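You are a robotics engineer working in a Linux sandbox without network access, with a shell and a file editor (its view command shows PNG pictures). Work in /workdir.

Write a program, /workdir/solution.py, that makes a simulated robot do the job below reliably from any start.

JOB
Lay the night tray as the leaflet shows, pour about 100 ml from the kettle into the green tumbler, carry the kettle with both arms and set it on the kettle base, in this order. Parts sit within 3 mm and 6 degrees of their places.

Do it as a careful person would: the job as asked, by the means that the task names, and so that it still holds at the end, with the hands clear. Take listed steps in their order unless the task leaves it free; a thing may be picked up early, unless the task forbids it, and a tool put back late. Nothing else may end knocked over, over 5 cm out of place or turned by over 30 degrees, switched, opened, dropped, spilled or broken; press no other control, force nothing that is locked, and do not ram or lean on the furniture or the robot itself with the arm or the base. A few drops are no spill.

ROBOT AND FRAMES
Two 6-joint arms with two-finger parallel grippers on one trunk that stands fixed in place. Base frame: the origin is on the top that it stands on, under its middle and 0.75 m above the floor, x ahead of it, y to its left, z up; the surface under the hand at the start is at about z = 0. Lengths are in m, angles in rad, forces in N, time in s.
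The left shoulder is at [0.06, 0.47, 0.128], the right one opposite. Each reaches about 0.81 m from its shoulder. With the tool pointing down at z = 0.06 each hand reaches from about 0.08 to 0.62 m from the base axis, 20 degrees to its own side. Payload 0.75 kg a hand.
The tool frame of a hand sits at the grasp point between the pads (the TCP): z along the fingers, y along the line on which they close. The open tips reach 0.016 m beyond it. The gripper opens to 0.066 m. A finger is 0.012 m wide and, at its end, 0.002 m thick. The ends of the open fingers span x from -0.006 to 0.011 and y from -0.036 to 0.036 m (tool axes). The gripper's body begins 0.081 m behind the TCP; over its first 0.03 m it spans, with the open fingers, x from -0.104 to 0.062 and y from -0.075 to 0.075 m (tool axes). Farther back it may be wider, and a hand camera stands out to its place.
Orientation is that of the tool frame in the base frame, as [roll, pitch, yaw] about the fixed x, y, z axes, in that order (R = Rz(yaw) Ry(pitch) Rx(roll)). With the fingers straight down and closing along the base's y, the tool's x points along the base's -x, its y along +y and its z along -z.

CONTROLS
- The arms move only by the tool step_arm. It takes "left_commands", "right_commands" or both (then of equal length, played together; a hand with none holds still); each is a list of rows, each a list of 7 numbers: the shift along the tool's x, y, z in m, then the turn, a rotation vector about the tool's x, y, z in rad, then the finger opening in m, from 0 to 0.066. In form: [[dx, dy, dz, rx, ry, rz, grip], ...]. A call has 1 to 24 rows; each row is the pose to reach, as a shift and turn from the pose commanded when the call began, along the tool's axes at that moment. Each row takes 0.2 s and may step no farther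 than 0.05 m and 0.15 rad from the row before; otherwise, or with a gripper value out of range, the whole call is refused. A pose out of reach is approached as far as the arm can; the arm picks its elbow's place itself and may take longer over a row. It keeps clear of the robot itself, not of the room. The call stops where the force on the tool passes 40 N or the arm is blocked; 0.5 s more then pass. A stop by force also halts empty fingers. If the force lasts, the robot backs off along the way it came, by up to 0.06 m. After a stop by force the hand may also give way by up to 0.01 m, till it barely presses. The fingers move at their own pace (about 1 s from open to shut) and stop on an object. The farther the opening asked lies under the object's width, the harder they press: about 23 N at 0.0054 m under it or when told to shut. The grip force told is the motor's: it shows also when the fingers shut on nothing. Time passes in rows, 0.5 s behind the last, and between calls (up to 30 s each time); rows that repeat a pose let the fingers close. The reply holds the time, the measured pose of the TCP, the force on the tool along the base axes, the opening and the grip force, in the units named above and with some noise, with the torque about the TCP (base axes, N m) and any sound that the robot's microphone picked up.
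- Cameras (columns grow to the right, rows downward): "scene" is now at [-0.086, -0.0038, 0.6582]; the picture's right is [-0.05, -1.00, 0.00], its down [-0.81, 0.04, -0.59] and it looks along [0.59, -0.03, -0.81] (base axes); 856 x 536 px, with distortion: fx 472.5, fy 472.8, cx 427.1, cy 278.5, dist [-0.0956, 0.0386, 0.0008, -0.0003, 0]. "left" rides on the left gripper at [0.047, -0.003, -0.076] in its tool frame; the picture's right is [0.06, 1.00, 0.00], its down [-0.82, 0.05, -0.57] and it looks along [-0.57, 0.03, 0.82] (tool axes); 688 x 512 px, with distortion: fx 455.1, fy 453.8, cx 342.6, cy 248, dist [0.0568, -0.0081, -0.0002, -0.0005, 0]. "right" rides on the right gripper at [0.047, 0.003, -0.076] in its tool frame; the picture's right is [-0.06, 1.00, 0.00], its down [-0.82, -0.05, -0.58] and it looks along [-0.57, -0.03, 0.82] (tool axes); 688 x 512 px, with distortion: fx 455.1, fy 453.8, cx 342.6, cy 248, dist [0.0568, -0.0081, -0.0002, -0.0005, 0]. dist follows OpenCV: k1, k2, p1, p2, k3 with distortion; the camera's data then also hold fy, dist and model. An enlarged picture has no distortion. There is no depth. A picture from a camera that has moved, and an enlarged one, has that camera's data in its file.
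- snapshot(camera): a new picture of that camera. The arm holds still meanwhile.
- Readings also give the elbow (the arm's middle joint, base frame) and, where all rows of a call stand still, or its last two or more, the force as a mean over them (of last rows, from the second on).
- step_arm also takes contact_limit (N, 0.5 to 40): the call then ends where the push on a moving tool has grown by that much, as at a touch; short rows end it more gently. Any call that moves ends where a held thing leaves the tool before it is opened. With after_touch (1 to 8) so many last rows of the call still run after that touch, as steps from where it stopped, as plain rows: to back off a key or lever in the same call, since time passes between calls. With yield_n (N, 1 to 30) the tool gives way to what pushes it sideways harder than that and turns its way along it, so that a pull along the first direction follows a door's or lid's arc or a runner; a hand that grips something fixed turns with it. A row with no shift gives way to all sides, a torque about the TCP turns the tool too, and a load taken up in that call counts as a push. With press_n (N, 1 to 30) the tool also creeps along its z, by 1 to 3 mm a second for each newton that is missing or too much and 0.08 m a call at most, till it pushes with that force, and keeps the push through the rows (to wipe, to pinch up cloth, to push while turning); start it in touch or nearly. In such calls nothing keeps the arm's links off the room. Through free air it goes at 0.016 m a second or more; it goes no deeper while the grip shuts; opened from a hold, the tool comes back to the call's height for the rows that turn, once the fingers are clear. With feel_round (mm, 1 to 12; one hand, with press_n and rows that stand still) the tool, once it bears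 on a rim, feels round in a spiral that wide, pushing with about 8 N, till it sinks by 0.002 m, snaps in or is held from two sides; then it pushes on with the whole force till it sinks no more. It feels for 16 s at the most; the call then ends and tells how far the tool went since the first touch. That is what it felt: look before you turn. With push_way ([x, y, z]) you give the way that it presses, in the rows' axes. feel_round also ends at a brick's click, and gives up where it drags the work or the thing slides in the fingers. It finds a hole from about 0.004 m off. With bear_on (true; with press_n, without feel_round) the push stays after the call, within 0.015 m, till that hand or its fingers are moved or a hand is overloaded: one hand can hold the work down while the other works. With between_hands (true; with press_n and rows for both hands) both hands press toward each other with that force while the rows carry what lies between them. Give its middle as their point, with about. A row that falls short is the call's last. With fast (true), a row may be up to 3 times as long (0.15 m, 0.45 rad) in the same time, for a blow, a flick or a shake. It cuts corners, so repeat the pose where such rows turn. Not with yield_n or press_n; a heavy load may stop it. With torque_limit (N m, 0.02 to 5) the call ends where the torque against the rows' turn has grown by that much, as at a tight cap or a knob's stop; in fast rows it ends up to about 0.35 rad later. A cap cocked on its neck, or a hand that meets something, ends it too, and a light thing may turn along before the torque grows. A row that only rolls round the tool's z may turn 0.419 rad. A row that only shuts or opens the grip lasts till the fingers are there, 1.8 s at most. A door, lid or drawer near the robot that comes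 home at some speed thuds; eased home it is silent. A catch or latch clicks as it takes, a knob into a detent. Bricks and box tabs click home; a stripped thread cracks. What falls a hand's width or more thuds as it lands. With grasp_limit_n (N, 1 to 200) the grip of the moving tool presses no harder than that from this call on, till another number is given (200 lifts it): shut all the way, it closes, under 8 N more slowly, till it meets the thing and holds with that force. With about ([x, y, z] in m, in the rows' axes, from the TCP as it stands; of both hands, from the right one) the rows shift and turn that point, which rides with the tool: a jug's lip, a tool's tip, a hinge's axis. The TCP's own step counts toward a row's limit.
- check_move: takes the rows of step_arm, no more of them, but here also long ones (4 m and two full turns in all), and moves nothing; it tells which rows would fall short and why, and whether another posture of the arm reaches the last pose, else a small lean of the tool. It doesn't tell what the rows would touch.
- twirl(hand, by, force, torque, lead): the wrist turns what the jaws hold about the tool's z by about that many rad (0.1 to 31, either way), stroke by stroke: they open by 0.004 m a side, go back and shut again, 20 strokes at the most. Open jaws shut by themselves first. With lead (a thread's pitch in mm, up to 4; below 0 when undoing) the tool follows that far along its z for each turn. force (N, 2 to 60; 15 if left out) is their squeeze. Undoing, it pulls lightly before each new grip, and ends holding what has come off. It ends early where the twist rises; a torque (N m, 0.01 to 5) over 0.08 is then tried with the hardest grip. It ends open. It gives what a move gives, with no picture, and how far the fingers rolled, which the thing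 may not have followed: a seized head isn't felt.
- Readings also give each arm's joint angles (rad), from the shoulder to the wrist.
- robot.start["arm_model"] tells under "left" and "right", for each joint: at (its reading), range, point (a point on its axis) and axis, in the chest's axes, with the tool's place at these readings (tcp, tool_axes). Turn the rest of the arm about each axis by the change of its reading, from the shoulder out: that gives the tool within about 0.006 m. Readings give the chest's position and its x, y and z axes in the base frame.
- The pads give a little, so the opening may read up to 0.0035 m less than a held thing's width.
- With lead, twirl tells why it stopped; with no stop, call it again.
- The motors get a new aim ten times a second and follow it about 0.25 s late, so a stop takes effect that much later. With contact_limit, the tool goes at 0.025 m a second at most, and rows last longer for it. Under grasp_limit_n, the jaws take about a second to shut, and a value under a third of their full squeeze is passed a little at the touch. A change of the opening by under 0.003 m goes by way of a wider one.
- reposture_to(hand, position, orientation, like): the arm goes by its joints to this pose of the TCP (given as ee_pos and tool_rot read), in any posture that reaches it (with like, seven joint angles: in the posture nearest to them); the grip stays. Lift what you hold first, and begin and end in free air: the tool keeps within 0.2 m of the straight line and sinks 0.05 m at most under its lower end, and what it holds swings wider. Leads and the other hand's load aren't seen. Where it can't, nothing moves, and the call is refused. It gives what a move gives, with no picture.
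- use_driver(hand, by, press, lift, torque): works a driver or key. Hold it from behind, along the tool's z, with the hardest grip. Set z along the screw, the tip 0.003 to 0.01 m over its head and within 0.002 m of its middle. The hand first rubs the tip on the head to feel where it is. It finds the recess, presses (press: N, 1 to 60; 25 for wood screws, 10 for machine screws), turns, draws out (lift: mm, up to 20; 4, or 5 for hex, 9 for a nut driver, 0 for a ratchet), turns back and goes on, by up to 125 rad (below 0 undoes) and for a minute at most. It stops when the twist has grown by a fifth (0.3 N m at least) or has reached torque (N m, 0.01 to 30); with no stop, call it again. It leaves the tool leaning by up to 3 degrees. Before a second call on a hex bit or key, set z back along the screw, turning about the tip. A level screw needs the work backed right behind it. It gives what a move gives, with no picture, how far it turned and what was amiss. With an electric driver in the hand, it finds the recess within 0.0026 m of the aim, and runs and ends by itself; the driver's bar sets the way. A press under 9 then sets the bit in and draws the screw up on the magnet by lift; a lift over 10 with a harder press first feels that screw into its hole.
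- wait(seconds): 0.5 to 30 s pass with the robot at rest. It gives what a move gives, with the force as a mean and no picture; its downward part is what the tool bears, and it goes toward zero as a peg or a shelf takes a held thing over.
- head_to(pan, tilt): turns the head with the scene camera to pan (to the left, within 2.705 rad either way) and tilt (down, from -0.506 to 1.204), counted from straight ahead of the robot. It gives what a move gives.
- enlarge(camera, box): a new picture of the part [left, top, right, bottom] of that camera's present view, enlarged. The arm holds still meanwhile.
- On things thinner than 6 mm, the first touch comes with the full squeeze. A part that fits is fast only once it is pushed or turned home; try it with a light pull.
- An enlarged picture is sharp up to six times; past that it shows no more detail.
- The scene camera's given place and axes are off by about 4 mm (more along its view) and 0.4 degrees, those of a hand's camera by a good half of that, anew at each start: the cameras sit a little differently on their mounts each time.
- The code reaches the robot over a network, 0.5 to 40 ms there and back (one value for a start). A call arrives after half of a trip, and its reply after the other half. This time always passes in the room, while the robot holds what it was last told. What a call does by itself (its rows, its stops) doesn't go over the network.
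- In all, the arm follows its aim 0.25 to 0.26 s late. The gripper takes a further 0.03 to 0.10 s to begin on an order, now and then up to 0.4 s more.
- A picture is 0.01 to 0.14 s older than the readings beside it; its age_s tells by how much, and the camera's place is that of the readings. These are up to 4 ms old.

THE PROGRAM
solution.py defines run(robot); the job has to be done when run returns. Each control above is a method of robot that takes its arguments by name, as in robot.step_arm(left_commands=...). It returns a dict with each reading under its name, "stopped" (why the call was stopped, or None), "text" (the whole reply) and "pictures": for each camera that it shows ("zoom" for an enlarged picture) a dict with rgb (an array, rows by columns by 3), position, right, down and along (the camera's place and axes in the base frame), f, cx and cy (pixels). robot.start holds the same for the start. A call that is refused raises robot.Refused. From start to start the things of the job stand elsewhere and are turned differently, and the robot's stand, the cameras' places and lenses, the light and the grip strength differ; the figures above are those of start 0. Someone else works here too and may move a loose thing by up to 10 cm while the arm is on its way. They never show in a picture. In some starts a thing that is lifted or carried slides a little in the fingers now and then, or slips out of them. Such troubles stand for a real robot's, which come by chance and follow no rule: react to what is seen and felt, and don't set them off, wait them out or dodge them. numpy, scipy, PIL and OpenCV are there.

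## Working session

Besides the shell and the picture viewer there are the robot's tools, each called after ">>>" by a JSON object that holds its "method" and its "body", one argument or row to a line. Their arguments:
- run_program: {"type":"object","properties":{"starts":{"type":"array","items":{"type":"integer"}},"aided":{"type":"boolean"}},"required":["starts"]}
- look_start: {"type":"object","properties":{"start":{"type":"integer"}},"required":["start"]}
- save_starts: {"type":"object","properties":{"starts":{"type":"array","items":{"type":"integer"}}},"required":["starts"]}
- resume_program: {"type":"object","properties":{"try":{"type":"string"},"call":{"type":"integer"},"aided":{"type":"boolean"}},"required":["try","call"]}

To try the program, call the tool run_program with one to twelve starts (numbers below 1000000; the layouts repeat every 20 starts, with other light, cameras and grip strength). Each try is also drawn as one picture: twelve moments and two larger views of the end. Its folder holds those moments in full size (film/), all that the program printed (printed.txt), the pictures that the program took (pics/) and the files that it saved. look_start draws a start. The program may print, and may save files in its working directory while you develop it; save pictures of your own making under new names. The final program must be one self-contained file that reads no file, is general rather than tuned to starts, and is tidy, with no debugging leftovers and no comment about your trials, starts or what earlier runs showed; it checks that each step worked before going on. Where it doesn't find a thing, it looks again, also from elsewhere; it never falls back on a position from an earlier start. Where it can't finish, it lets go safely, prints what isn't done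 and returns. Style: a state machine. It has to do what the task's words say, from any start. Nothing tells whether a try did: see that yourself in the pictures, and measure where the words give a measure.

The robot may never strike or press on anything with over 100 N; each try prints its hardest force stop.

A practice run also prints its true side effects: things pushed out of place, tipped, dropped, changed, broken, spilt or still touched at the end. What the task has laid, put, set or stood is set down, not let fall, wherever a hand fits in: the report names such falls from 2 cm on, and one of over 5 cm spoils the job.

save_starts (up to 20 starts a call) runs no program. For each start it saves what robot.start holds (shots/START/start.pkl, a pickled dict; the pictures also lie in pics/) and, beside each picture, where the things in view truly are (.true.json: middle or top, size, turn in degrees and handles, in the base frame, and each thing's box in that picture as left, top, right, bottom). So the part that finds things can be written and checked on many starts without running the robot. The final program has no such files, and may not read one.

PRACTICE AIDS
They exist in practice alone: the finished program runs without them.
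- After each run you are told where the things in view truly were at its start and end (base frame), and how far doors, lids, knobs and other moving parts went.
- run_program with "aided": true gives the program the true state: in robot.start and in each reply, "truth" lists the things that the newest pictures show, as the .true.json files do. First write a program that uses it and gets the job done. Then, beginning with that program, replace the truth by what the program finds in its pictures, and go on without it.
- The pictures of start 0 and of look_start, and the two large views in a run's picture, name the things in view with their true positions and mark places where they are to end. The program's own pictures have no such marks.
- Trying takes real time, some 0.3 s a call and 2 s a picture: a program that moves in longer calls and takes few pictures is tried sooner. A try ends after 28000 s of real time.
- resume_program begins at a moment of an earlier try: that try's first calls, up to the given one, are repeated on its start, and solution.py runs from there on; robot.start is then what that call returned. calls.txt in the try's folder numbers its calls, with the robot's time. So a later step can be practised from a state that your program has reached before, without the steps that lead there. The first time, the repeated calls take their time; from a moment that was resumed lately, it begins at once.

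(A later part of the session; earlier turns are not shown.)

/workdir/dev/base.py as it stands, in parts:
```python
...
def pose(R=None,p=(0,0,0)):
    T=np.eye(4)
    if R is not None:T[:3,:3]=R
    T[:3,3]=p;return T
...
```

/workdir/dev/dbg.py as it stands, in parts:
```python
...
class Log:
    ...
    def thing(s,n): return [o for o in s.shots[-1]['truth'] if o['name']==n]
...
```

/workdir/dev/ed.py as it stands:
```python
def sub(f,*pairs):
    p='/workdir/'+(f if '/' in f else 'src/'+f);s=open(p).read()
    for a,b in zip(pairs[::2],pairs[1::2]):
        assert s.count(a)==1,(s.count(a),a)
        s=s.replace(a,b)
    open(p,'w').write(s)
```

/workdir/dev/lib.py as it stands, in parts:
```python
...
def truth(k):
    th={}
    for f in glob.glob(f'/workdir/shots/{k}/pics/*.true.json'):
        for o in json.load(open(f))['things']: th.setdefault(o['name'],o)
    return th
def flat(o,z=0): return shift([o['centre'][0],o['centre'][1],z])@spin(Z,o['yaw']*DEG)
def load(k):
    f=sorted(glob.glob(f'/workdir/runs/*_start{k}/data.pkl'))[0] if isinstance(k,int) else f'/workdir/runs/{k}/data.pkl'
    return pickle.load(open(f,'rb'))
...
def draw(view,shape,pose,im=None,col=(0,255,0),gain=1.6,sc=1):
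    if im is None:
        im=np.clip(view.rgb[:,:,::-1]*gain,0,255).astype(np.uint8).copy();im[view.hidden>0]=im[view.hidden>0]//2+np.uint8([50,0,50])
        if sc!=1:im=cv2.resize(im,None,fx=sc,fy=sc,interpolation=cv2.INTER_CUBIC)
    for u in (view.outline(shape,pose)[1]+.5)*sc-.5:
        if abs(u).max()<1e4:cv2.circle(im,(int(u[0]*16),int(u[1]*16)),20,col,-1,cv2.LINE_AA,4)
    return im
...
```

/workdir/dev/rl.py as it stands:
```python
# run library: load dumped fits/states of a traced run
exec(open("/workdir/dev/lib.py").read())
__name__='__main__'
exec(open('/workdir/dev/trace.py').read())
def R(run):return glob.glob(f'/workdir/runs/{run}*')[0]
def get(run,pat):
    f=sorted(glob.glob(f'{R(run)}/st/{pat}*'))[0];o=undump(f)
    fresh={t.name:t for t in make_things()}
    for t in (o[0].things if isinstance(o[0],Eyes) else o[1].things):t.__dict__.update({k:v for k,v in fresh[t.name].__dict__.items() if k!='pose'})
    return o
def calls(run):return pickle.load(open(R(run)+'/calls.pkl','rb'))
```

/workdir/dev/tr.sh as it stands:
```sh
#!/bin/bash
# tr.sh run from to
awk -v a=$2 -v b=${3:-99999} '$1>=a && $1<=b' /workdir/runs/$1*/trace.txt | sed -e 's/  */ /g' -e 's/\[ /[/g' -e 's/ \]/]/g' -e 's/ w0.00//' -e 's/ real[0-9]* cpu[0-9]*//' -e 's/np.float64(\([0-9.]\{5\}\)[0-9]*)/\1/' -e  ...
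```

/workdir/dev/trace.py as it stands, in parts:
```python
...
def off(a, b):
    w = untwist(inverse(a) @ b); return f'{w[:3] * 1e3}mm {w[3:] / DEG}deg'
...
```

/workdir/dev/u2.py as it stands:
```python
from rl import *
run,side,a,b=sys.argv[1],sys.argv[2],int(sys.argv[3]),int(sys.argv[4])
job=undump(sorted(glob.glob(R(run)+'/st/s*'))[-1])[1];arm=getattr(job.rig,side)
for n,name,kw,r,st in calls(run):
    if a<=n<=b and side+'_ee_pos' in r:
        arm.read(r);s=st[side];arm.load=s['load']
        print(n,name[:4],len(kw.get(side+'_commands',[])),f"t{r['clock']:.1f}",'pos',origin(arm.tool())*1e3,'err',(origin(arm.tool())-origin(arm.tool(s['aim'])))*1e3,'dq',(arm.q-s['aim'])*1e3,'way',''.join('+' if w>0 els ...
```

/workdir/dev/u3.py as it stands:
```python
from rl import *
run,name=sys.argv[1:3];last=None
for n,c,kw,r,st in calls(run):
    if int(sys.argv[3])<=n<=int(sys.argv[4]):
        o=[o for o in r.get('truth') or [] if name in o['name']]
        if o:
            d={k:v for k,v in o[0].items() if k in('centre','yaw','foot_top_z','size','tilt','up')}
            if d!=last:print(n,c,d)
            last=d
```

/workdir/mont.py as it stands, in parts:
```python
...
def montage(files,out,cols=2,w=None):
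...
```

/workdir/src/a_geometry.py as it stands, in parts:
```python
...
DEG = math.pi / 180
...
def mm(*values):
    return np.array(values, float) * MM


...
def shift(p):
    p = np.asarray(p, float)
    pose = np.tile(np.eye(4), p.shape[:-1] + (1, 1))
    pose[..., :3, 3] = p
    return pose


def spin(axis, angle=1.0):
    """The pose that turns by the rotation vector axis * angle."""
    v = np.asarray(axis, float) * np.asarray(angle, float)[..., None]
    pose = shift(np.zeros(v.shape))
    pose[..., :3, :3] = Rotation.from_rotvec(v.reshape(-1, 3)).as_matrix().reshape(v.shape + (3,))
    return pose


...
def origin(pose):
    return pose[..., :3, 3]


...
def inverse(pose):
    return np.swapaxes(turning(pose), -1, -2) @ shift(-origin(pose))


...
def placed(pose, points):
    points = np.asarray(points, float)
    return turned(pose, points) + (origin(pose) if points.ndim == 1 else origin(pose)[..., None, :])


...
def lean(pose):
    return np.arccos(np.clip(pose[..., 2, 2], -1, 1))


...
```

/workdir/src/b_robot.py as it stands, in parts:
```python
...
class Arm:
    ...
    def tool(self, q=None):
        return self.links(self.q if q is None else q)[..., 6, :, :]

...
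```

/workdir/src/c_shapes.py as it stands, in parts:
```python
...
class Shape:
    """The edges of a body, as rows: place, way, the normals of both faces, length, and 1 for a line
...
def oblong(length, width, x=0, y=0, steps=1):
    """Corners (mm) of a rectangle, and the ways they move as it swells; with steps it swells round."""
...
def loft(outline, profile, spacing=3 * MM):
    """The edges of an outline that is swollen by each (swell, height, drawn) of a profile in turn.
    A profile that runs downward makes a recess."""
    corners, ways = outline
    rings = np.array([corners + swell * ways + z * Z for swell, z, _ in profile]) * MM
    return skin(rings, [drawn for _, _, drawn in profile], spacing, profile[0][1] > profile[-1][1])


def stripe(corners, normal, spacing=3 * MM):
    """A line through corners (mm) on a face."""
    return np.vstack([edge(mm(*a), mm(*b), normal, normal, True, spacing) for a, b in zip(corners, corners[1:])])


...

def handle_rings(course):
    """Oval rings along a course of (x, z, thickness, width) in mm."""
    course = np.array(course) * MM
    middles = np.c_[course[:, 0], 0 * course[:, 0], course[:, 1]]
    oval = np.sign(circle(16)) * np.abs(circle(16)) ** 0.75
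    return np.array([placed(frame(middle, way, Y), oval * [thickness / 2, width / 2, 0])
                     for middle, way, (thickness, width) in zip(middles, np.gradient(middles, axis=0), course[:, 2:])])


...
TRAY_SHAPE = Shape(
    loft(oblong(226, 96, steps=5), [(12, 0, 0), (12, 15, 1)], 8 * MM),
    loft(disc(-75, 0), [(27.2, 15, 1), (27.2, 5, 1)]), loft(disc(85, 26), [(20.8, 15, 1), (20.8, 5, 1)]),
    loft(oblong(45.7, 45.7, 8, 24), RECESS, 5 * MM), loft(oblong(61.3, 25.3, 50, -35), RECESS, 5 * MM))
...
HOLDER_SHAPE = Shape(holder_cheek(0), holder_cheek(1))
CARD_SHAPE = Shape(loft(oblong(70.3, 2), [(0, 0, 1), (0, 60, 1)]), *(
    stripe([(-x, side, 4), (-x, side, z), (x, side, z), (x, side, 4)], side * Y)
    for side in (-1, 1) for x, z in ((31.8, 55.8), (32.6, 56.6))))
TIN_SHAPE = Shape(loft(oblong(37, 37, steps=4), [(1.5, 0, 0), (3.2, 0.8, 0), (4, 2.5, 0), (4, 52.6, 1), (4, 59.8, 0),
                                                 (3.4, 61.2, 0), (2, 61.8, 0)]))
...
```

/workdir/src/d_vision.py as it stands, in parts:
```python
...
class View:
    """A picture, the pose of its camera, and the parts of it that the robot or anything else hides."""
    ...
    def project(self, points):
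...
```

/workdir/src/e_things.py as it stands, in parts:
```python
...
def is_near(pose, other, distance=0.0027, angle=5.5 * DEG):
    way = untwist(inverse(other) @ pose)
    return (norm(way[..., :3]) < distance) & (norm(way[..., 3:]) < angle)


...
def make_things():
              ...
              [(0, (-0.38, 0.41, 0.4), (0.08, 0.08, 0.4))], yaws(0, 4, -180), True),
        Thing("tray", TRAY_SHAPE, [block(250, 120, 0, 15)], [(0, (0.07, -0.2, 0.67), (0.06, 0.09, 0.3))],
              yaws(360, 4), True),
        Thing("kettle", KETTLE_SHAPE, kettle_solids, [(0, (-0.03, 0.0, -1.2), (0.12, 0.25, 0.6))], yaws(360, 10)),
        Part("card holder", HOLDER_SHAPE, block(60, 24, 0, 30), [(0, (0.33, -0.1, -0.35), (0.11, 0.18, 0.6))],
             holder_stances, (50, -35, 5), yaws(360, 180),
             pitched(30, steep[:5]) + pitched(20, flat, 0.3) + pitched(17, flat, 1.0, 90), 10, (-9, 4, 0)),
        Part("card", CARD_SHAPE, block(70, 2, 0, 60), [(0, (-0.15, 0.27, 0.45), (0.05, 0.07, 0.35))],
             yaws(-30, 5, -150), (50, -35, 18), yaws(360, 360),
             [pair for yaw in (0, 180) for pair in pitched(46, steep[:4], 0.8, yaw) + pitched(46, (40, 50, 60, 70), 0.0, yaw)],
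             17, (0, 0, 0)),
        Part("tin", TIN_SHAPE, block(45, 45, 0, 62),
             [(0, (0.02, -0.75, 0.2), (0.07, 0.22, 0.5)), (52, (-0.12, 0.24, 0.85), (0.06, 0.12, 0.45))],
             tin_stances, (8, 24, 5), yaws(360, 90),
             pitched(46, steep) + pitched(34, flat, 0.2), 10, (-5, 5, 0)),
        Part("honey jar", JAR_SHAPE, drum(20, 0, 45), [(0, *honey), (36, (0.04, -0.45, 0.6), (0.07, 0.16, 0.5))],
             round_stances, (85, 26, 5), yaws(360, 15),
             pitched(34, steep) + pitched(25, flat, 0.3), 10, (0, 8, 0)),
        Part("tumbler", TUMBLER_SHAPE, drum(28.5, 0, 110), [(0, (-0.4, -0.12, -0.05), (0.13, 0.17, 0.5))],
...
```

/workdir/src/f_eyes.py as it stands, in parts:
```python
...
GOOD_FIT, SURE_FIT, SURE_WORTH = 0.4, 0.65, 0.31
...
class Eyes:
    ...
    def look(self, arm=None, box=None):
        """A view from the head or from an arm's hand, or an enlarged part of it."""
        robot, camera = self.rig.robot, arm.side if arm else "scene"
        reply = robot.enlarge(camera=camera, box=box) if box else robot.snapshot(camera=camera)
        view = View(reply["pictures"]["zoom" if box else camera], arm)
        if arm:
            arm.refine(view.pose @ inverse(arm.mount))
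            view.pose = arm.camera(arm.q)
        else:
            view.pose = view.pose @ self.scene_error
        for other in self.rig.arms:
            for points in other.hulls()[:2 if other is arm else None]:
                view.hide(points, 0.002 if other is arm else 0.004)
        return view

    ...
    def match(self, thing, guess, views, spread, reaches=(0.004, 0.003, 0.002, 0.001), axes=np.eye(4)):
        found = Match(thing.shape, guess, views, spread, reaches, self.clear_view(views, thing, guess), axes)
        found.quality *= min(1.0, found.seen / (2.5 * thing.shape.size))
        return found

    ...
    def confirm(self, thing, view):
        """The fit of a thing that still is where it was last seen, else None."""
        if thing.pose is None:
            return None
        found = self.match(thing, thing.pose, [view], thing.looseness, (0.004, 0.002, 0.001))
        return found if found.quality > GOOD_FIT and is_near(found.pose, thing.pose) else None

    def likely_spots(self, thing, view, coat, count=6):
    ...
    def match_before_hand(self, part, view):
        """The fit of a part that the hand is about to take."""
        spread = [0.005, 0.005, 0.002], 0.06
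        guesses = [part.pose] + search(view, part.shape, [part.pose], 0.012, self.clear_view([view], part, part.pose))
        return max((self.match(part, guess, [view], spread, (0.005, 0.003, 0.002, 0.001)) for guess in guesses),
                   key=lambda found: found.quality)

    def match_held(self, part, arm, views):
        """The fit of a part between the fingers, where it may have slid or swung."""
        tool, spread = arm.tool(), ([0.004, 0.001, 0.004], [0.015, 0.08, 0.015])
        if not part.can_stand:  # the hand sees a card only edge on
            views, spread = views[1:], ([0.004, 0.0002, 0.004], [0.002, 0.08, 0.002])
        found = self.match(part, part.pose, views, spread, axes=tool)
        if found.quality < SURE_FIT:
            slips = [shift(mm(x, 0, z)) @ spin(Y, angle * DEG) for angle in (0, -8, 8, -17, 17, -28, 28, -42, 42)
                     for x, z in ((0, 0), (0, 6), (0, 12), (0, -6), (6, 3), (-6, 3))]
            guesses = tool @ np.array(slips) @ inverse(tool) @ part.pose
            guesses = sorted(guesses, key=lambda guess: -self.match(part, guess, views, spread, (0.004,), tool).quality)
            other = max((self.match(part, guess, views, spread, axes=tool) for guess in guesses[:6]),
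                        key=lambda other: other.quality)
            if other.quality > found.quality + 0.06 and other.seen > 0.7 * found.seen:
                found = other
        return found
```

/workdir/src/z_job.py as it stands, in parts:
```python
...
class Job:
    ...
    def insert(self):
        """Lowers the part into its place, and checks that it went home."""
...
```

View /workdir/v/a.png

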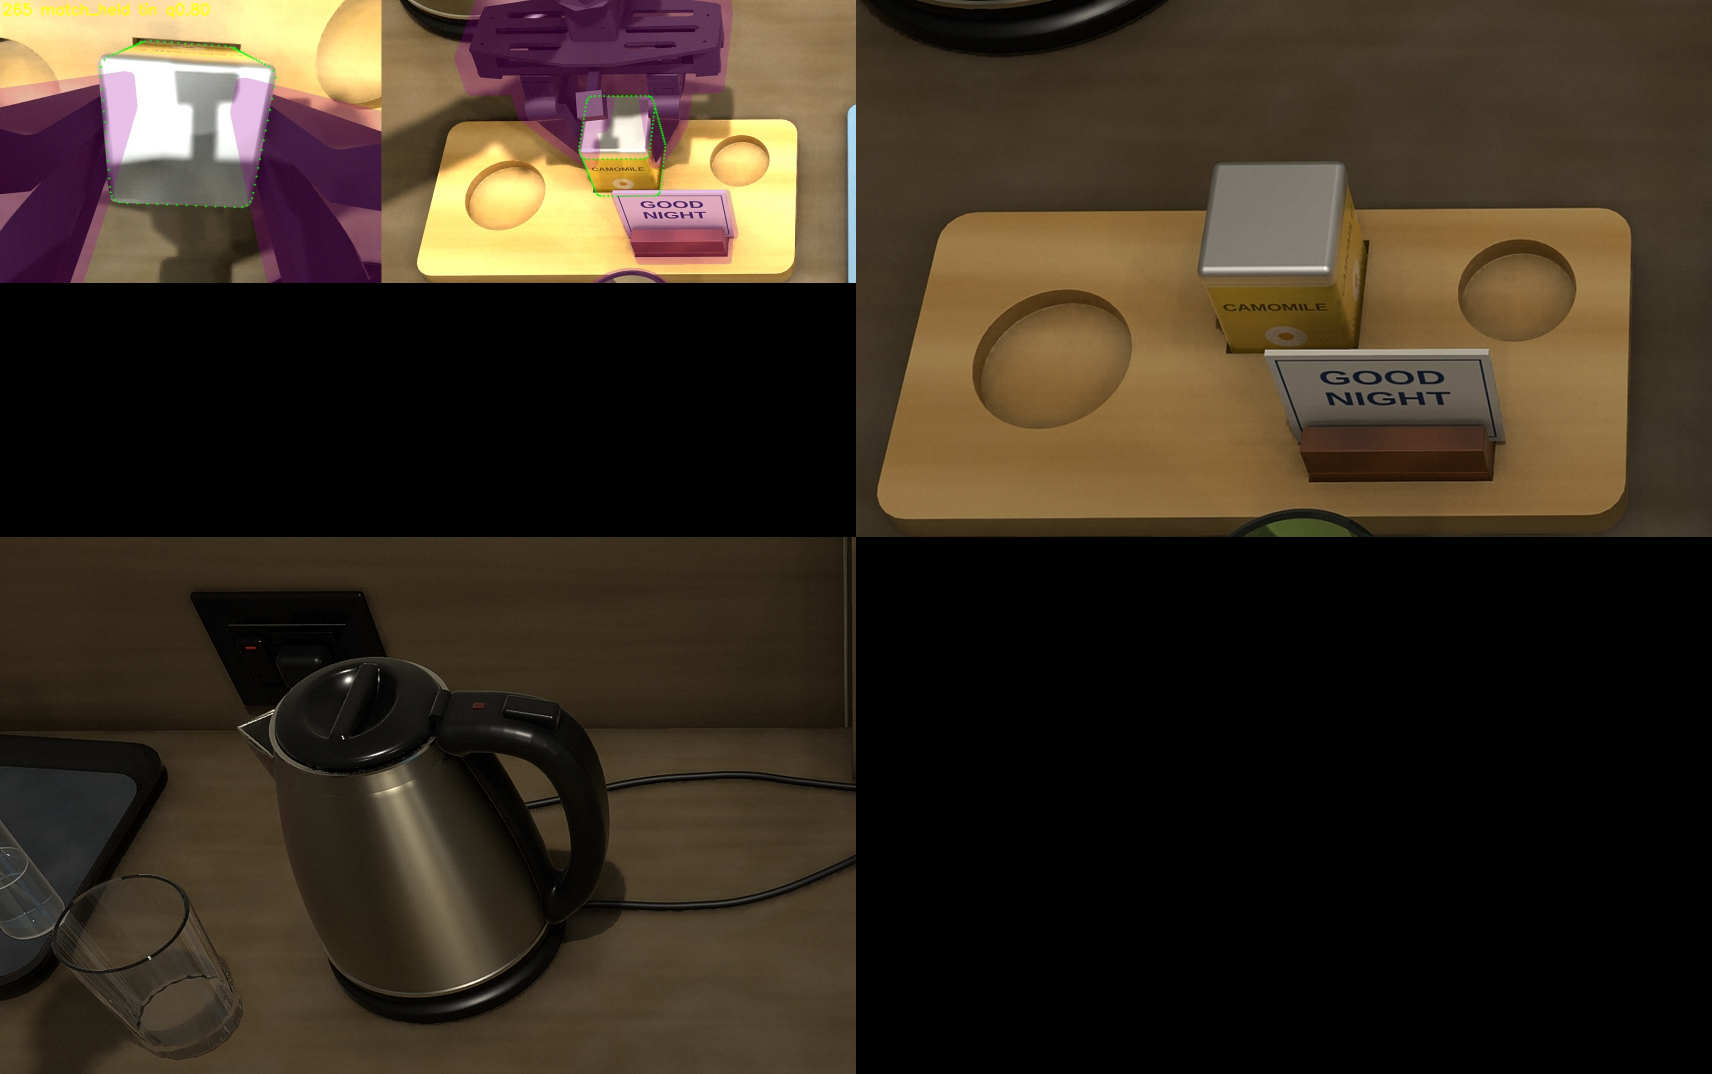

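```bash
cd /workdir && python - <<'EOF'
import sys;sys.path.insert(0,'/workdir/dev')
from ed import sub
sub('f_eyes.py','''        return found if found.quality > GOOD_FIT and is_near(found.pose, thing.pose) else None
''','''        return found if found.quality > GOOD_FIT and is_near(found.pose, thing.pose, 0.005, 7 * DEG) else None

    def match_seated(self, part, seat, view):
        """The fit of a part that sits in its recess; a card may have slid along its slot."""
        if part.can_stand:
            return self.match(part, seat, [view], (0.0004, 0.008), (0.002, 0.001))
        spread = [0.004, 0.0005, 0.001], [0.03, 0.04, 0.005]
        return max((self.match(part, seat @ shift(mm(x, 0, 0)), [view], spread, axes=seat) for x in range(-15, 16, 5)),
                   key=lambda found: found.quality)
''','''        if not part.can_stand:  # the hand sees a card only edge on
            views, spread = views[1:], ([0.004, 0.0002, 0.004], [0.002, 0.08, 0.002])
        found = self.match(part, part.pose, views, spread, axes=tool)
        if found.quality < SURE_FIT:
''','''        if not part.can_stand:  # the hand sees a card only edge on
            views, spread = views[1:], ([0.004, 0.0002, 0.004], [0.002, 0.08, 0.002])
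        found = self.match(part, part.pose, views, spread, axes=tool)
        if not part.can_stand and found.seen < 0.18:
            found.quality = 0.0
        elif found.quality < SURE_FIT:
''')
EOF
cat > dev/u4.py <<'EOF'
from rl import *
# seat tests in the tray zooms of LOOK states
for run in sys.argv[1:]:
  C={c[0]:c for c in calls(run)}
  for f in sorted(glob.glob(R(run)+'/st/f*_match_tray*'))[:0]:pass
  S=sorted(glob.glob(R(run)+'/st/s*_choose.pkl'))
  for f in S:
    n=int(f.split('/s')[-1][:4]);job=get(run,f's{n:04d}_choose')[1]
    k=max(k for k in C if k<=n and C[k][1]=='snapshot' and C[k][2]['camera']=='scene')+1
    js=sorted(glob.glob(R(run)+'/pics/*.json'));js=[j for j in js if not j.endswith('true.json') and not j.split('/')[-1].startswith('000')]
    idx=[c for c in sorted(C) if C[c][1] in('snapshot','enlarge')].index(k);js.sort(key=lambda j:int(j.split('/')[-1].split('_')[0]))
    p=json.load(open(js[idx]));p['rgb']=cv2.imread(f'{R(run)}/vw/{k:04d}.png')[:,:,::-1];v=View(p);v.pose=v.pose@job.eyes.scene_error
    T={o['name']:o for o in C[k][3]['truth']};line=f'{run[-2:]} {n}'
    for part in job.parts:
        seat=job.seat(part);m=job.eyes.match_seated(part,seat,v)
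        wrong=[job.eyes.match_seated(part,seat@w,v).quality for w in (shift(.01*Z),shift(.005*Z)@spin(X,.2),shift(.005*Z)@spin(Y,.2),shift(.005*Z)@spin(X,-.2),shift(.005*Z)@spin(Y,-.2))] if m.quality>.5 else [0]
        line+=f" |{part.name[-4:]} {'L' if part in job.laid else '-'} {m.quality:.2f}({max(wrong):.2f}) s{m.seen*1e3:.0f}"+(f' {origin(inverse(seat)@m.pose)*1e3}' if part is job.card and m.quality>.45 else '')
    print(line)
EOF
python dev/u4.py 014_start57 014_start42 2>&1 | awk 'NR<=2 || NR>3' | cut -c1-170 | uniq -f2 | head -24
```

```text
57 74 |lder - 0.25(0.00) s382 |card - 0.17(0.00) s542 |tin - 0.09(0.00) s212 | jar - 0.13(0.00) s340 |bler - 0.08(0.00) s435
57 103 |lder - 0.26(0.00) s382 |card - 0.16(0.00) s543 |tin - 0.09(0.00) s212 | jar - 0.13(0.00) s340 |bler - 0.09(0.00) s435
57 237 |lder L 0.73(0.78) s79 |card L 0.44(0.00) s405 |tin - 0.09(0.00) s212 | jar - 0.13(0.00) s340 |bler - 0.09(0.00) s435
57 274 |lder L 0.71(0.73) s76 |card L 0.40(0.00) s404 |tin - 0.53(0.44) s212 | jar - 0.11(0.00) s340 |bler - 0.10(0.00) s435
57 282 |lder L 0.71(0.73) s76 |card L 0.40(0.00) s404 |tin - 0.55(0.44) s212 | jar - 0.13(0.00) s342 |bler - 0.09(0.00) s435
57 290 |lder L 0.71(0.73) s76 |card L 0.40(0.00) s404 |tin - 0.53(0.43) s212 | jar - 0.13(0.00) s342 |bler - 0.08(0.00) s435
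57 298 |lder L 0.71(0.73) s76 |card L 0.40(0.00) s404 |tin - 0.54(0.45) s212 | jar - 0.14(0.00) s342 |bler - 0.10(0.00) s435
57 316 |lder L 0.71(0.73) s76 |card L 0.40(0.00) s404 |tin - 0.54(0.44) s212 | jar - 0.12(0.00) s342 |bler - 0.09(0.00) s435
57 356 |lder L 0.37(0.00) s43 |card L 0.40(0.00) s405 |tin L 0.61(0.45) s212 | jar - 0.13(0.00) s340 |bler - 0.08(0.00) s435
57 391 |lder L 0.36(0.00) s43 |card L 0.40(0.00) s405 |tin L 0.61(0.49) s212 | jar - 0.13(0.00) s340 |bler - 0.09(0.00) s435
57 432 |lder - 0.59(0.74) s64 |card L 0.36(0.00) s379 |tin L 0.56(0.46) s212 | jar L 0.68(0.43) s336 |bler - 0.09(0.00) s436
57 437 |lder - 0.59(0.74) s64 |card L 0.36(0.00) s368 |tin L 0.59(0.48) s212 | jar L 0.70(0.44) s336 |bler - 0.09(0.00) s435
57 442 |lder - 0.58(0.73) s64 |card L 0.45(0.00) s383 [-3.3 -0.7  0.9] |tin L 0.59(0.47) s212 | jar L 0.69(0.44) s336 |bler - 0.09(0.00) s435
57 447 |lder - 0.58(0.74) s64 |card L 0.47(0.00) s372 [-2.9 -0.9  0.6] |tin L 0.59(0.47) s212 | jar L 0.69(0.44) s336 |bler - 0.08(0.00) s435
42 70 |lder - 0.21(0.00) s378 |card - 0.13(0.00) s524 |tin - 0.11(0.00) s179 | jar - 0.14(0.00) s342 |bler - 0.07(0.00) s430
42 102 |lder - 0.21(0.00) s378 |card - 0.13(0.00) s519 |tin - 0.11(0.00) s179 | jar - 0.14(0.00) s342 |bler - 0.06(0.00) s430
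42 139 |lder L 0.80(0.53) s379 |card - 0.14(0.00) s381 |tin - 0.11(0.00) s179 | jar - 0.14(0.00) s342 |bler - 0.07(0.00) s430
42 174 |lder L 0.52(0.46) s378 |card - 0.62(0.60) s394 [-2.8 -0.1 -0.7] |tin - 0.10(0.00) s179 | jar - 0.13(0.00) s342 |bler - 0.07(0.00) s430
42 178 |lder L 0.52(0.48) s379 |card - 0.62(0.60) s394 [-2.8 -0.1 -0.7] |tin - 0.10(0.00) s179 | jar - 0.11(0.00) s342 |bler - 0.07(0.00) s430
42 182 |lder L 0.51(0.46) s379 |card - 0.62(0.60) s394 [-2.8 -0.1 -0.7] |tin - 0.12(0.00) s179 | jar - 0.13(0.00) s342 |bler - 0.07(0.00) s430
42 186 |lder L 0.52(0.50) s378 |card - 0.62(0.60) s394 [-2.7 -0.1 -0.7] |tin - 0.11(0.00) s179 | jar - 0.13(0.00) s342 |bler - 0.07(0.00) s430
42 190 |lder L 0.51(0.43) s378 |card - 0.62(0.60) s394 [-2.8 -0.1 -0.8] |tin - 0.11(0.00) s179 | jar - 0.13(0.00) s342 |bler - 0.07(0.00) s430
```

```bash
cd /workdir && cat >> dev/rl.py <<'EOF'
def view_at(run,k,job):
    C={c[0]:c for c in calls(run)}
    js=[j for j in glob.glob(R(run)+'/pics/*.json') if not j.endswith('true.json') and not j.split('/')[-1].startswith('000')];js.sort(key=lambda j:int(j.split('/')[-1].split('_')[0]))
    p=json.load(open(js[[c for c in sorted(C) if C[c][1] in('snapshot','enlarge')].index(k)]));p['rgb']=cv2.imread(f'{R(run)}/vw/{k:04d}.png')[:,:,::-1];v=View(p);v.pose=v.pose@job.eyes.scene_error;return v
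def last_tray_zoom(run,n):return max(c[0] for c in calls(run) if c[0]<=n and c[1]=='snapshot' and c[2]['camera']=='scene')+1
EOF
cat > dev/u5.py <<'EOF'
from rl import *
ims=[]
for run,n in (('014_start57',432),('014_start42',174)):
    job=get(run,f's{n:04d}_choose')[1];v=view_at(run,last_tray_zoom(run,n),job)
    job.parts[0].pose=job.seat(job.parts[0]);im=cv2.resize(np.clip(v.rgb[:,:,::-1]*1.5,0,255).astype(np.uint8),None,fx=4,fy=4,interpolation=cv2.INTER_CUBIC)
    draw(v,TRAY_SHAPE,job.tray.pose,im,(255,0,0),sc=4)
    for part in job.parts[:4 if n>400 else 2]:
        m=job.eyes.match_seated(part,job.seat(part),v);draw(v,part.shape,m.pose,im,sc=4);print(part.name,m.quality,off(job.seat(part),m.pose))
    c=(v.project(placed(job.tray.pose,mm(45,-5,35)))*4).astype(int);ims.append(im[max(0,c[1]-400):c[1]+400,c[0]-450:c[0]+450])
montage(ims,'v/a.png',2)
EOF
python dev/u5.py
```

```text
card holder 0.5915481436509147 [-0.3  0.4  0.3]mm [-0.2 -0.  -0.1]deg
card 0.382630903628529 [-0.3  0.2 -0.1]mm [ 0.2 -0.2 -0.1]deg
tin 0.5591473980381821 [ 0.  -0.1  0.1]mm [-0.6 -0.  -0.2]deg
honey jar 0.6833766660975541 [-0.  -0.6 -0.5]mm [ 0.3 -0.  -0. ]deg
card holder 0.5186622440642749 [ 0.2 -0.4 -0.2]mm [ 0.1  0.1 -0. ]deg
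card 0.6218958418316303 [-2.8 -0.1 -0.7]mm [ 0.9 -0.2 -0. ]deg
```

View /workdir/v/a.png

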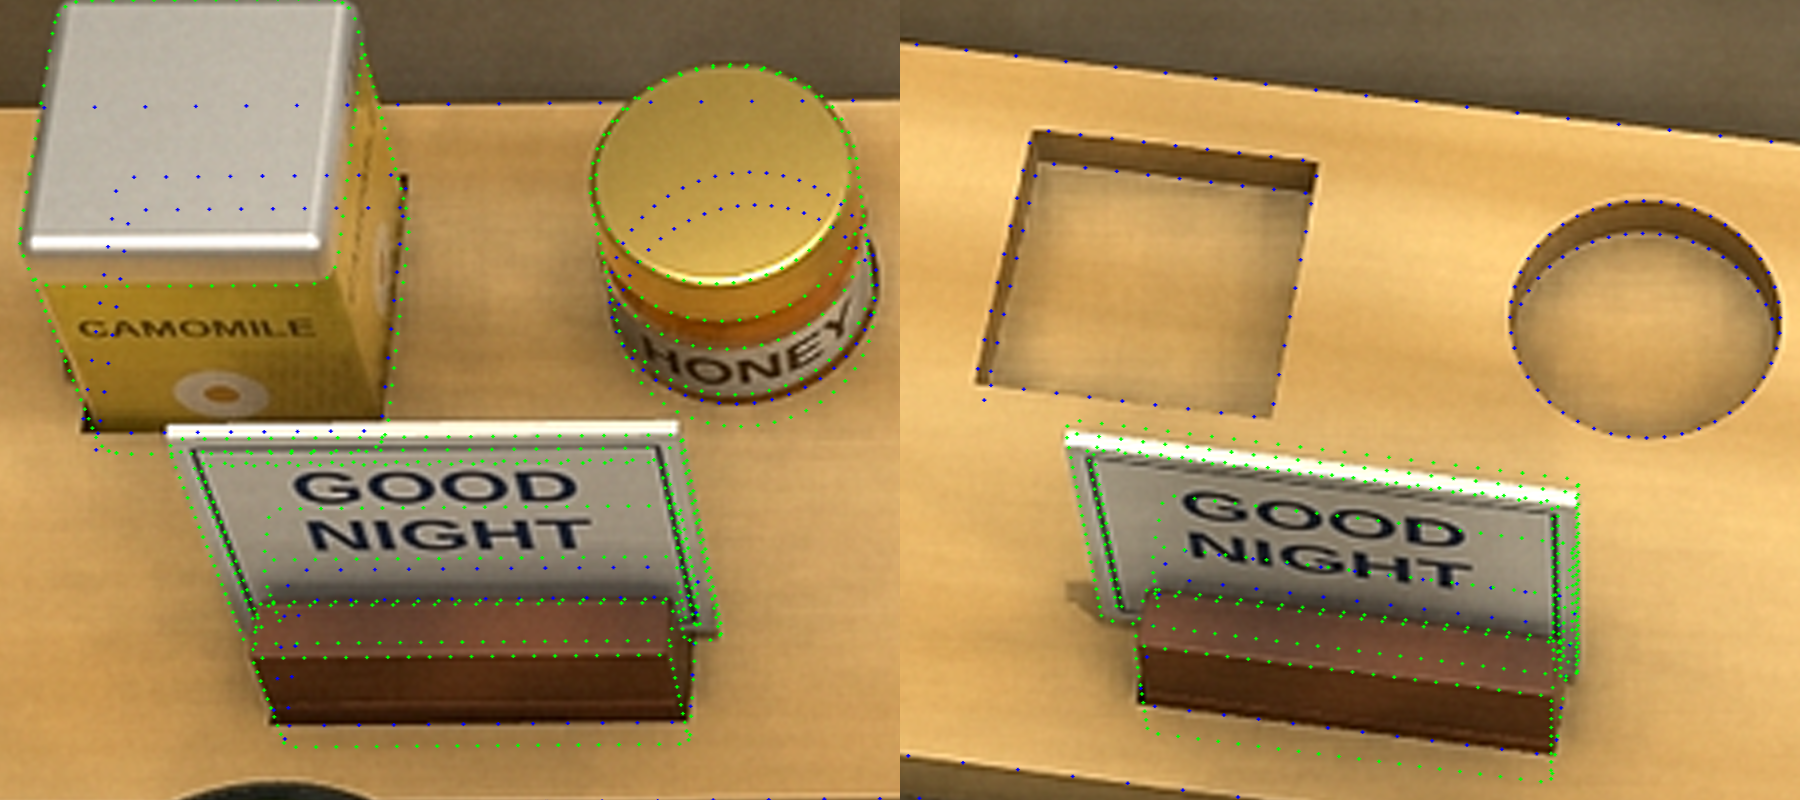

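```bash
cd /workdir && python - <<'EOF'
import sys;sys.path.insert(0,'/workdir/dev')
from ed import sub
sub('c_shapes.py','''CARD_SHAPE = Shape(loft(oblong(70.3, 2), [(0, 0, 1), (0, 60, 1)]), *(
    stripe([(-x, side, 4), (-x, side, z), (x, side, z), (x, side, 4)], side * Y)
    for side in (-1, 1) for x, z in ((31.8, 55.8), (32.6, 56.6))))
''','''CARD_SHAPE = card_shape()
''','''def handle_rings(course):''','''def card_shape():
    """The card and its printed border. Its short corners count more: seen edge on, only they tell where it is."""
    slab = loft(oblong(70.3, 2), [(0, 0, 1), (0, 60, 1)])
    return Shape(slab, *5 * [slab[np.abs(slab[:, 4]) > 0.9]], *(
        stripe([(-x, side, 4), (-x, side, z), (x, side, z), (x, side, 4)], side * Y)
        for side in (-1, 1) for x, z in ((31.8, 55.8), (32.6, 56.6))))


def handle_rings(course):''')
sub('f_eyes.py','''            return self.match(part, seat, [view], (0.0004, 0.008), (0.002, 0.001))
        spread = [0.004, 0.0005, 0.001], [0.03, 0.04, 0.005]
        return max((self.match(part, seat @ shift(mm(x, 0, 0)), [view], spread, axes=seat) for x in range(-15, 16, 5)),
                   key=lambda found: found.quality)
''','''            return self.match(part, seat, [view], (0.0005, 0.012), (0.002, 0.001))
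        guesses = [seat @ shift(mm(x, 0, 0)) @ spin(X, angle * DEG) for x in range(-15, 16, 3) for angle in (-4, -2, 0, 2, 4)]
        spread = [0.002, 0.0005, 0.0005], [0.015, 0.02, 0.005]
        return max((self.match(part, guess, [view], spread, (0.002, 0.001), seat) for guess in guesses),
                   key=lambda found: found.quality)
''')
sub('e_things.py','(50, -35, 18)','(50, -35, 18.6)','17, (0, 0, 0))','16.4, (0, 0, 0))')
EOF
cat > dev/u6.py <<'EOF'
from rl import *
def tpose(o):return flat(o,0)
ims=[]
for run in sys.argv[1:]:
  C={c[0]:c for c in calls(run)};print(run)
  for f in sorted(glob.glob(R(run)+'/st/f*_card.pkl'))[:9]:
    n=int(f.split('/f')[-1][:4]);kind=f.split('/f')[-1][5:-9]
    if kind=='measure':continue
    eyes,part,a,k=get(run,f'f{n:04d}_{kind}_card');T={o['name']:o for m in range(1,n+1) for o in C[m][3].get('truth') or []}
    true=placed(inverse(tpose(T['bamboo night tray'])),np.array(T['good night card']['centre']));tray=eyes.things[2].pose
    e=lambda m:(placed(inverse(tray),placed(getattr(m,'pose',m),part.shape.middle))-true)*1e3
    if kind=='match_held':
        arm,views=a;tool=arm.tool();part.pose=part.pose
        m=eyes.match(part,part.pose,views[:1],([.003,.0005,.003],[.005,.05,.005]),(.006,.004,.002,.001),tool);h=eyes.match(part,part.pose,views[1:],([.004,.0002,.004],[.002,.08,.002]),axes=tool)
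        print(n,kind,'prior',e(part.pose),'hand',e(m),f'q{m.quality:.2f} lean{lean(m.pose)/DEG:.0f}','head',e(h),f"q{h.quality:.2f} s{h.seen*1e3:.0f} tilt{T['good night card']['tilt']}")
    else:
        m=eyes.match_before_hand(part,*a) if kind!='match' else eyes.match(part,*a)
        print(n,kind,'prior',e(part.pose),'hand',e(m),f'q{m.quality:.2f}')
EOF
python dev/u6.py 014_start57 014_start49 014_start42 014_start41; python dev/u5.py | grep "card "
```

```text
014_start57
144 match_before_hand prior [ 1.8 -0.7 -0.3] hand [ 0.2 -0.9  0.6] q0.72
147 match prior [ 0.2 -0.9  0.6] hand [ 0.5 -1.7  1. ] q0.77
152 match_held prior [ 1.4 -2.3  0.7] hand [ 1.7 -2.1  1.1] q0.69 lean2 head [ 0.9 -2.3  0.8] q0.72 s311 tilt1
156 match_held prior [ 0.1 -0.7 10.2] hand [ 1.2 -0.8 13.2] q0.51 lean1 head [ 0.1 -0.7 12. ] q0.15 s49 tilt1
159 match_held prior [-13.2  -1.    8.7] hand [-11.4  -0.9   2.8] q0.47 lean2 head [-14.9  -1.    8.8] q0.05 s27 tilt15
162 match_held prior [ 0.2 -0.8  5.2] hand [ 2.  -0.5  2.1] q0.66 lean1 head [ 0.6 -0.7  2.4] q0.18 s26 tilt1
165 match_held prior [-12.3  -0.8   3.6] hand [-10.1  -0.5   0.8] q0.60 lean3 head [-11.6  -0.8   4.7] q0.06 s36 tilt15
178 match_held prior [-0.  -0.7  2.4] hand [ 1.1 -0.5  0.8] q0.46 lean1 head [ 0.4 -0.7  1.5] q0.31 s48 tilt0
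182 match_held prior [-0.3 -0.6  2.8] hand [ 1.  -0.4  1.2] q0.73 lean1 head [ 0.  -0.6  1.8] q0.19 s31 tilt1
014_start49
118 match_before_hand prior [ 1.4 -0.8  0.7] hand [ 1.4 -2.   1.2] q0.74
123 match prior [ 1.3 -2.   1.2] hand [ 1.5 -1.8  1.3] q0.77
128 match_held prior [ 1.6 -1.8  1.2] hand [ 0.9 -2.3  1.4] q0.72 lean1 head [ 0.8 -1.8  1.6] q0.73 s327 tilt0
133 match_held prior [-0.1  1.1  2.1] hand [-0.   0.6  1.3] q0.67 lean1 head [-1.   1.1  0.6] q0.27 s41 tilt0
136 match_held prior [-9.7  1.1  1.4] hand [-9.1  0.6  2.3] q0.53 lean16 head [-9.9  1.1  1. ] q0.51 s158 tilt0
141 match_held prior [-9.7  0.7  0.8] hand [-10.7   0.3   1.1] q0.49 lean17 head [-10.    0.7   0.4] q0.19 s116 tilt1
146 match_held prior [-9.7  1.3 -0.3] hand [-9.5  1.  -2.9] q0.54 lean14 head [-9.5  1.3 -0.9] q0.11 s54 tilt1
150 match_held prior [-9.9  1.4 -0.2] hand [-10.    1.1  -2.9] q0.58 lean14 head [-9.1  1.4  1. ] q0.06 s43 tilt1
154 match_held prior [-10.    0.5  -0.2] hand [-8.4  0.2 -2.6] q0.57 lean13 head [-10.    0.5  -2.7] q0.11 s46 tilt1
014_start42
142 match_before_hand prior [ 1.6 -0.5 -0. ] hand [ 1.1 -0.8  0.8] q0.73
145 match prior [ 1.1 -0.8  0.8] hand [ 1.  -0.2  1.1] q0.74
150 match_held prior [ 0.2 -0.8  0.7] hand [ 0.9 -1.   0.4] q0.82 lean0 head [ 2.2 -0.5 -0.6] q0.73 s269 tilt0
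156 match_held prior [ 1.2 -0.1  1.4] hand [ 0.8 -0.5  0.9] q0.79 lean1 head [ 0.3 -0.1 -0.4] q0.70 s160 tilt0
165 match_held prior [-0.   0.3 -0.8] hand [ 1.2 -0.1  0.3] q0.46 lean3 head [-0.2  0.3 -1.2] q0.54 s101 tilt1
014_start41
115 match_before_hand prior [ 1.7  0.6 -1. ] hand [0.1 0.1 0.5] q0.85
120 match prior [0.2 0.1 0.5] hand [0.2 0.3 0.8] q0.70
125 match_held prior [ 0.6 -0.3  0.2] hand [-0.1 -0.3  0.8] q0.77 lean1 head [-0.2 -0.3  1.3] q0.71 s280 tilt1
130 match_held prior [ 0.3 -0.2  2.1] hand [ 0.6 -0.2  1.6] q0.77 lean0 head [ 0.3 -0.2  2.1] q0.00 s0 tilt0
139 match_held prior [ 0.2 -0.4  1.1] hand [ 0.6 -0.2  0.5] q0.56 lean1 head [ 0.2 -0.4  1.1] q0.00 s0 tilt0
card holder 0.566878366111006 [-0.4  0.3  0.3]mm [-0.3 -0.1 -0.1]deg
card 0.6114912526191678 [-1.1  0.1 -0.1]mm [-3.7 -0.1 -0.1]deg
card holder 0.5146590431209901 [ 0.2 -0.3 -0.2]mm [0.2 0.1 0. ]deg
card 0.6270797168974369 [-2.7 -0.3  0. ]mm [ 1.4 -0.1 -0. ]deg
```

```bash
cd /workdir && python dev/u3.py 014_start42 "night card" 150 175 | cut -c1-60,90-; python dev/u2.py 014_start42 right 157 168 | cut -c1-75; dev/tr.sh 014_start42 154 175; python dev/u3.py 014_start57 "night card" 149 156 | cut -c1-60,90-;python dev/u2.py 014_start57 right 149 156 | cut -c1-75; dev/tr.sh 014_start41 141 200 | head -40
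```

```text
150 enlarge {'centre': [0.303, -0.32, 0.075], 'size': [0.07,'tilt': 0, 'foot_top_z': [0.045, 0.105]}
151 step_arm {'centre': [0.305, -0.32, 0.136], 'size': [0.07 'tilt': 0, 'foot_top_z': [0.106, 0.166]}
152 step_arm {'centre': [0.203, -0.03, 0.192], 'size': [0.07 'tilt': 0, 'foot_top_z': [0.162, 0.222]}
153 step_arm {'centre': [0.221, 0.027, 0.093], 'size': [0.07 'tilt': 0, 'foot_top_z': [0.063, 0.123]}
154 step_arm {'centre': [0.221, 0.027, 0.084], 'size': [0.07 'tilt': 0, 'foot_top_z': [0.054, 0.114]}
157 step_arm {'centre': [0.22, 0.025, 0.072], 'size': [0.07,'tilt': 0, 'foot_top_z': [0.042, 0.102]}
158 step_arm {'centre': [0.218, 0.026, 0.083], 'size': [0.07 'tilt': 0, 'foot_top_z': [0.053, 0.113]}
159 step_arm {'centre': [0.218, 0.027, 0.073], 'size': [0.07 'tilt': 1, 'foot_top_z': [0.042, 0.103]}
160 step_arm {'centre': [0.218, 0.027, 0.065], 'size': [0.07 'tilt': 1, 'foot_top_z': [0.035, 0.095]}
162 step_arm {'centre': [0.219, 0.028, 0.056], 'size': [0.07 'tilt': 1, 'foot_top_z': [0.026, 0.086]}
163 step_arm {'centre': [0.219, 0.028, 0.05], 'size': [0.07,'tilt': 1, 'foot_top_z': [0.02, 0.08]}
166 step_arm {'centre': [0.218, 0.028, 0.049], 'size': [0.07 'tilt': 3, 'foot_top_z': [0.019, 0.079]}
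157 step 4 t246.9 pos [220.6  27.3  88.4] err [ 0.8 -1.  -1.2] dq [-2.9  0.
158 step 2 t247.8 pos [218.6  28.6  98.5] err [-1.2  0.4 -1. ] dq [ 3.4  2.
159 step 4 t249.1 pos [218.6  28.7  88.9] err [-1.2  0.5 -0.7] dq [ 3.9 -0.
160 step 4 t250.5 pos [218.9  29.4  81.4] err [-0.8  1.1  3.5] dq [  3.5  -
161 step 1 t251.2 pos [218.9  29.3  81.1] err [-0.8  1.   3.2] dq [ 3.5 -0.
162 step 4 t252.5 pos [219.2  29.9  72.2] err [-0.4  1.6  3.6] dq [  3.1   
163 step 2 t253.4 pos [219.4  29.9  66.2] err [-0.2  1.5  3.6] dq [  3.2  -
166 step 3 t255.1 pos [219.3  29.9  65.2] err [-0.3  1.5  2.6] dq [  2.8   
167 wait 0 t256.1 pos [219.3  29.8  64.9] err [-0.3  1.4  2.3] dq [  2.8   
168 step 7 t258.2 pos [218.9  29.9 117.8] err [-1.1  1.7  0.2] dq [  4.3   
 156 match tray q0.84 seen1393 [0. -0.1 -0.2]mm [0.2 0. -0.]deg
 156 match_held card q0.69 seen142 [-0.9 -0. -1.8]mm [-0. -0.1 -0.]deg
 156 INSERT card clock245
 159 settle 3 calls [-0.9 0.4 -0.7] [0. -0.2 -0.]
 165 match tray q0.85 seen1006 [0.1 0. -0.3]mm [0.2 0.1 0.]deg
 165 match_held card q0.48 seen92 [-0.2 -0. -0.4]mm [0. 0.1 -0.]deg
 165 RELEASE card clock253
 167 grip (0.019,) ['19.0 0.0N']
 168 LOOK card clock258
 173 not confirmed: card q0.42
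 174 measure card q0.69 w0.34 seen299 [494.5, 471.6, 33.4]), 'lean6')
 174 CHOOSE card clock264
 175 plan card None
 175 plan card None
 175 plan card None
 175 plan card None
 175 TROUBLE no way to take the card
 175 RECOVER card clock264
 175 LOOK card clock264
149 wait {'centre': [0.306, -0.22, 0.038], 'size': [0.07, 0.lt': 1, 'foot_top_z': [0.008, 0.068]}
150 step_arm {'centre': [0.306, -0.219, 0.076], 'size': [0.0, 'tilt': 1, 'foot_top_z': [0.046, 0.107]}
152 enlarge {'centre': [0.306, -0.219, 0.077], 'size': [0.07 'tilt': 1, 'foot_top_z': [0.046, 0.107]}
153 step_arm {'centre': [0.228, 0.107, 0.084], 'size': [0.07 'tilt': 1, 'foot_top_z': [0.053, 0.114]}
154 step_arm {'centre': [0.228, 0.108, 0.077], 'size': [0.07 'tilt': 1, 'foot_top_z': [0.047, 0.107]}
156 enlarge {'centre': [0.228, 0.108, 0.077], 'size': [0.07,'tilt': 1, 'foot_top_z': [0.046, 0.107]}
149 wait 0 t253.8 pos [ 313.1 -227.8   53.8] err [-0.5 -0.4 -0.9] dq [ 0.6 
150 step 5 t255.4 pos [ 313.4 -226.7   92.7] err [-0.4  0.8 -2. ] dq [ 3.3 
153 step 21 t260.4 pos [236.9  99.8 108.9] err [ 1.9 -1.1  1.3] dq [ -4.6  
154 step 1 t261.1 pos [236.1 100.7 102.5] err [ 1.  -0.2  2.9] dq [-3.3 -2.
 141 grip (0.019,) ['19.0 0.1N']
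 142 LOOK card clock227
 146 not confirmed: card q0.54
 147 measure card q0.22 w0.15 seen233 [-39.2, -143.2, 30.5]), 'lean1')
 148 measure card q0.23 w0.14 seen658 [318.8, -523.7, 30.6]), 'lean2')
 149 measure card q0.32 w0.15 seen298 [246. , -506.9, 34.6]), 'lean8')
 151 measure card q0.20 w0.14 seen246 [-39.3, -144.6, 30.1]), 'lean1')
 152 measure card q0.23 w0.14 seen656 [317.7, -524.8, 30.7]), 'lean1')
 153 measure card q0.32 w0.26 seen277 [20.4, -33.1, 35.4]), 'lean10')
 156 measure card q0.38 w0.13 seen528 [393.8, 197.8, 35.5]), 'lean10')
 159 measure card q0.39 w0.13 seen499 [399.7, 193.7, 31.3]), 'lean2')
 160 measure card q0.26 w0.08 seen332 [241.8, 18.4, 45.7]), 'lean5')
 161 measure card q0.55 w0.18 seen226 [282.6, 44.2, 34.8]), 'lean11')
 162 CHOOSE card clock248
 163 not confirmed: card q0.09
 164 measure card q0.20 w0.14 seen234 [-40.2, -143.3, 31.4]), 'lean3')
 165 measure card q0.23 w0.14 seen659 [317.9, -524.4, 30.6]), 'lean2')
 166 measure card q0.45 w0.20 seen305 [245. , -506.2, 35.]), 'lean9')
 166 plan card right cost2.3 final1 lean2>10 h46 roll0 from[247.9 -509.8 5.4] to[187.9 65.5 17.9]
 166 REACH card clock248
 169 match_before_hand card q0.27 seen204 [3.3 0.4 -0.8]mm [-0.3 -0.6 0.6]deg
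 169 LOOK card clock258
 173 not confirmed: card holder q0.42
 175 not confirmed: card q0.32
 176 measure card q0.20 w0.13 seen243 [-40.3, -143.8, 30.1]), 'lean0')
 177 measure card q0.23 w0.14 seen648 [320.1, -525.1, 30.2]), 'lean0')
 178 measure card q0.32 w0.20 seen96 [-42.7, -17.5, 34.3]), 'lean8')
 180 measure card q0.21 w0.14 seen244 [-39.4, -143.5, 30.2]), 'lean0')
 181 measure card q0.23 w0.14 seen657 [319.1, -523.9, 30.6]), 'lean2')
 182 measure card q0.24 w0.15 seen681 [444.1, -598.8, 30.3]), 'lean1')
 185 measure card q0.28 w0.20 seen123 [386.6, -103. , 35.7]), 'lean10')
 186 measure card q0.56 w0.17 seen272 [438. , 388.5, 35.6]), 'lean10')
 187 measure card q0.44 w0.13 seen143 [500.7, 445.1, 35.4]), 'lean10')
 188 CHOOSE card clock280
 189 not confirmed: card q0.41
 190 measure card q0.20 w0.14 seen231 [-39.3, -144.5, 30.7]), 'lean1')
 191 measure card q0.24 w0.15 seen662 [317.7, -524. , 30.6]), 'lean3')
 192 measure card q0.27 w0.18 seen99 [-43.1, -15.1, 30.7]), 'lean1')
 194 measure card q0.20 w0.13 seen226 [-40. , -144.1, 30.3]), 'lean1')
 195 measure card q0.22 w0.14 seen659 [319. , -523.4, 31.2]), 'lean2')
```

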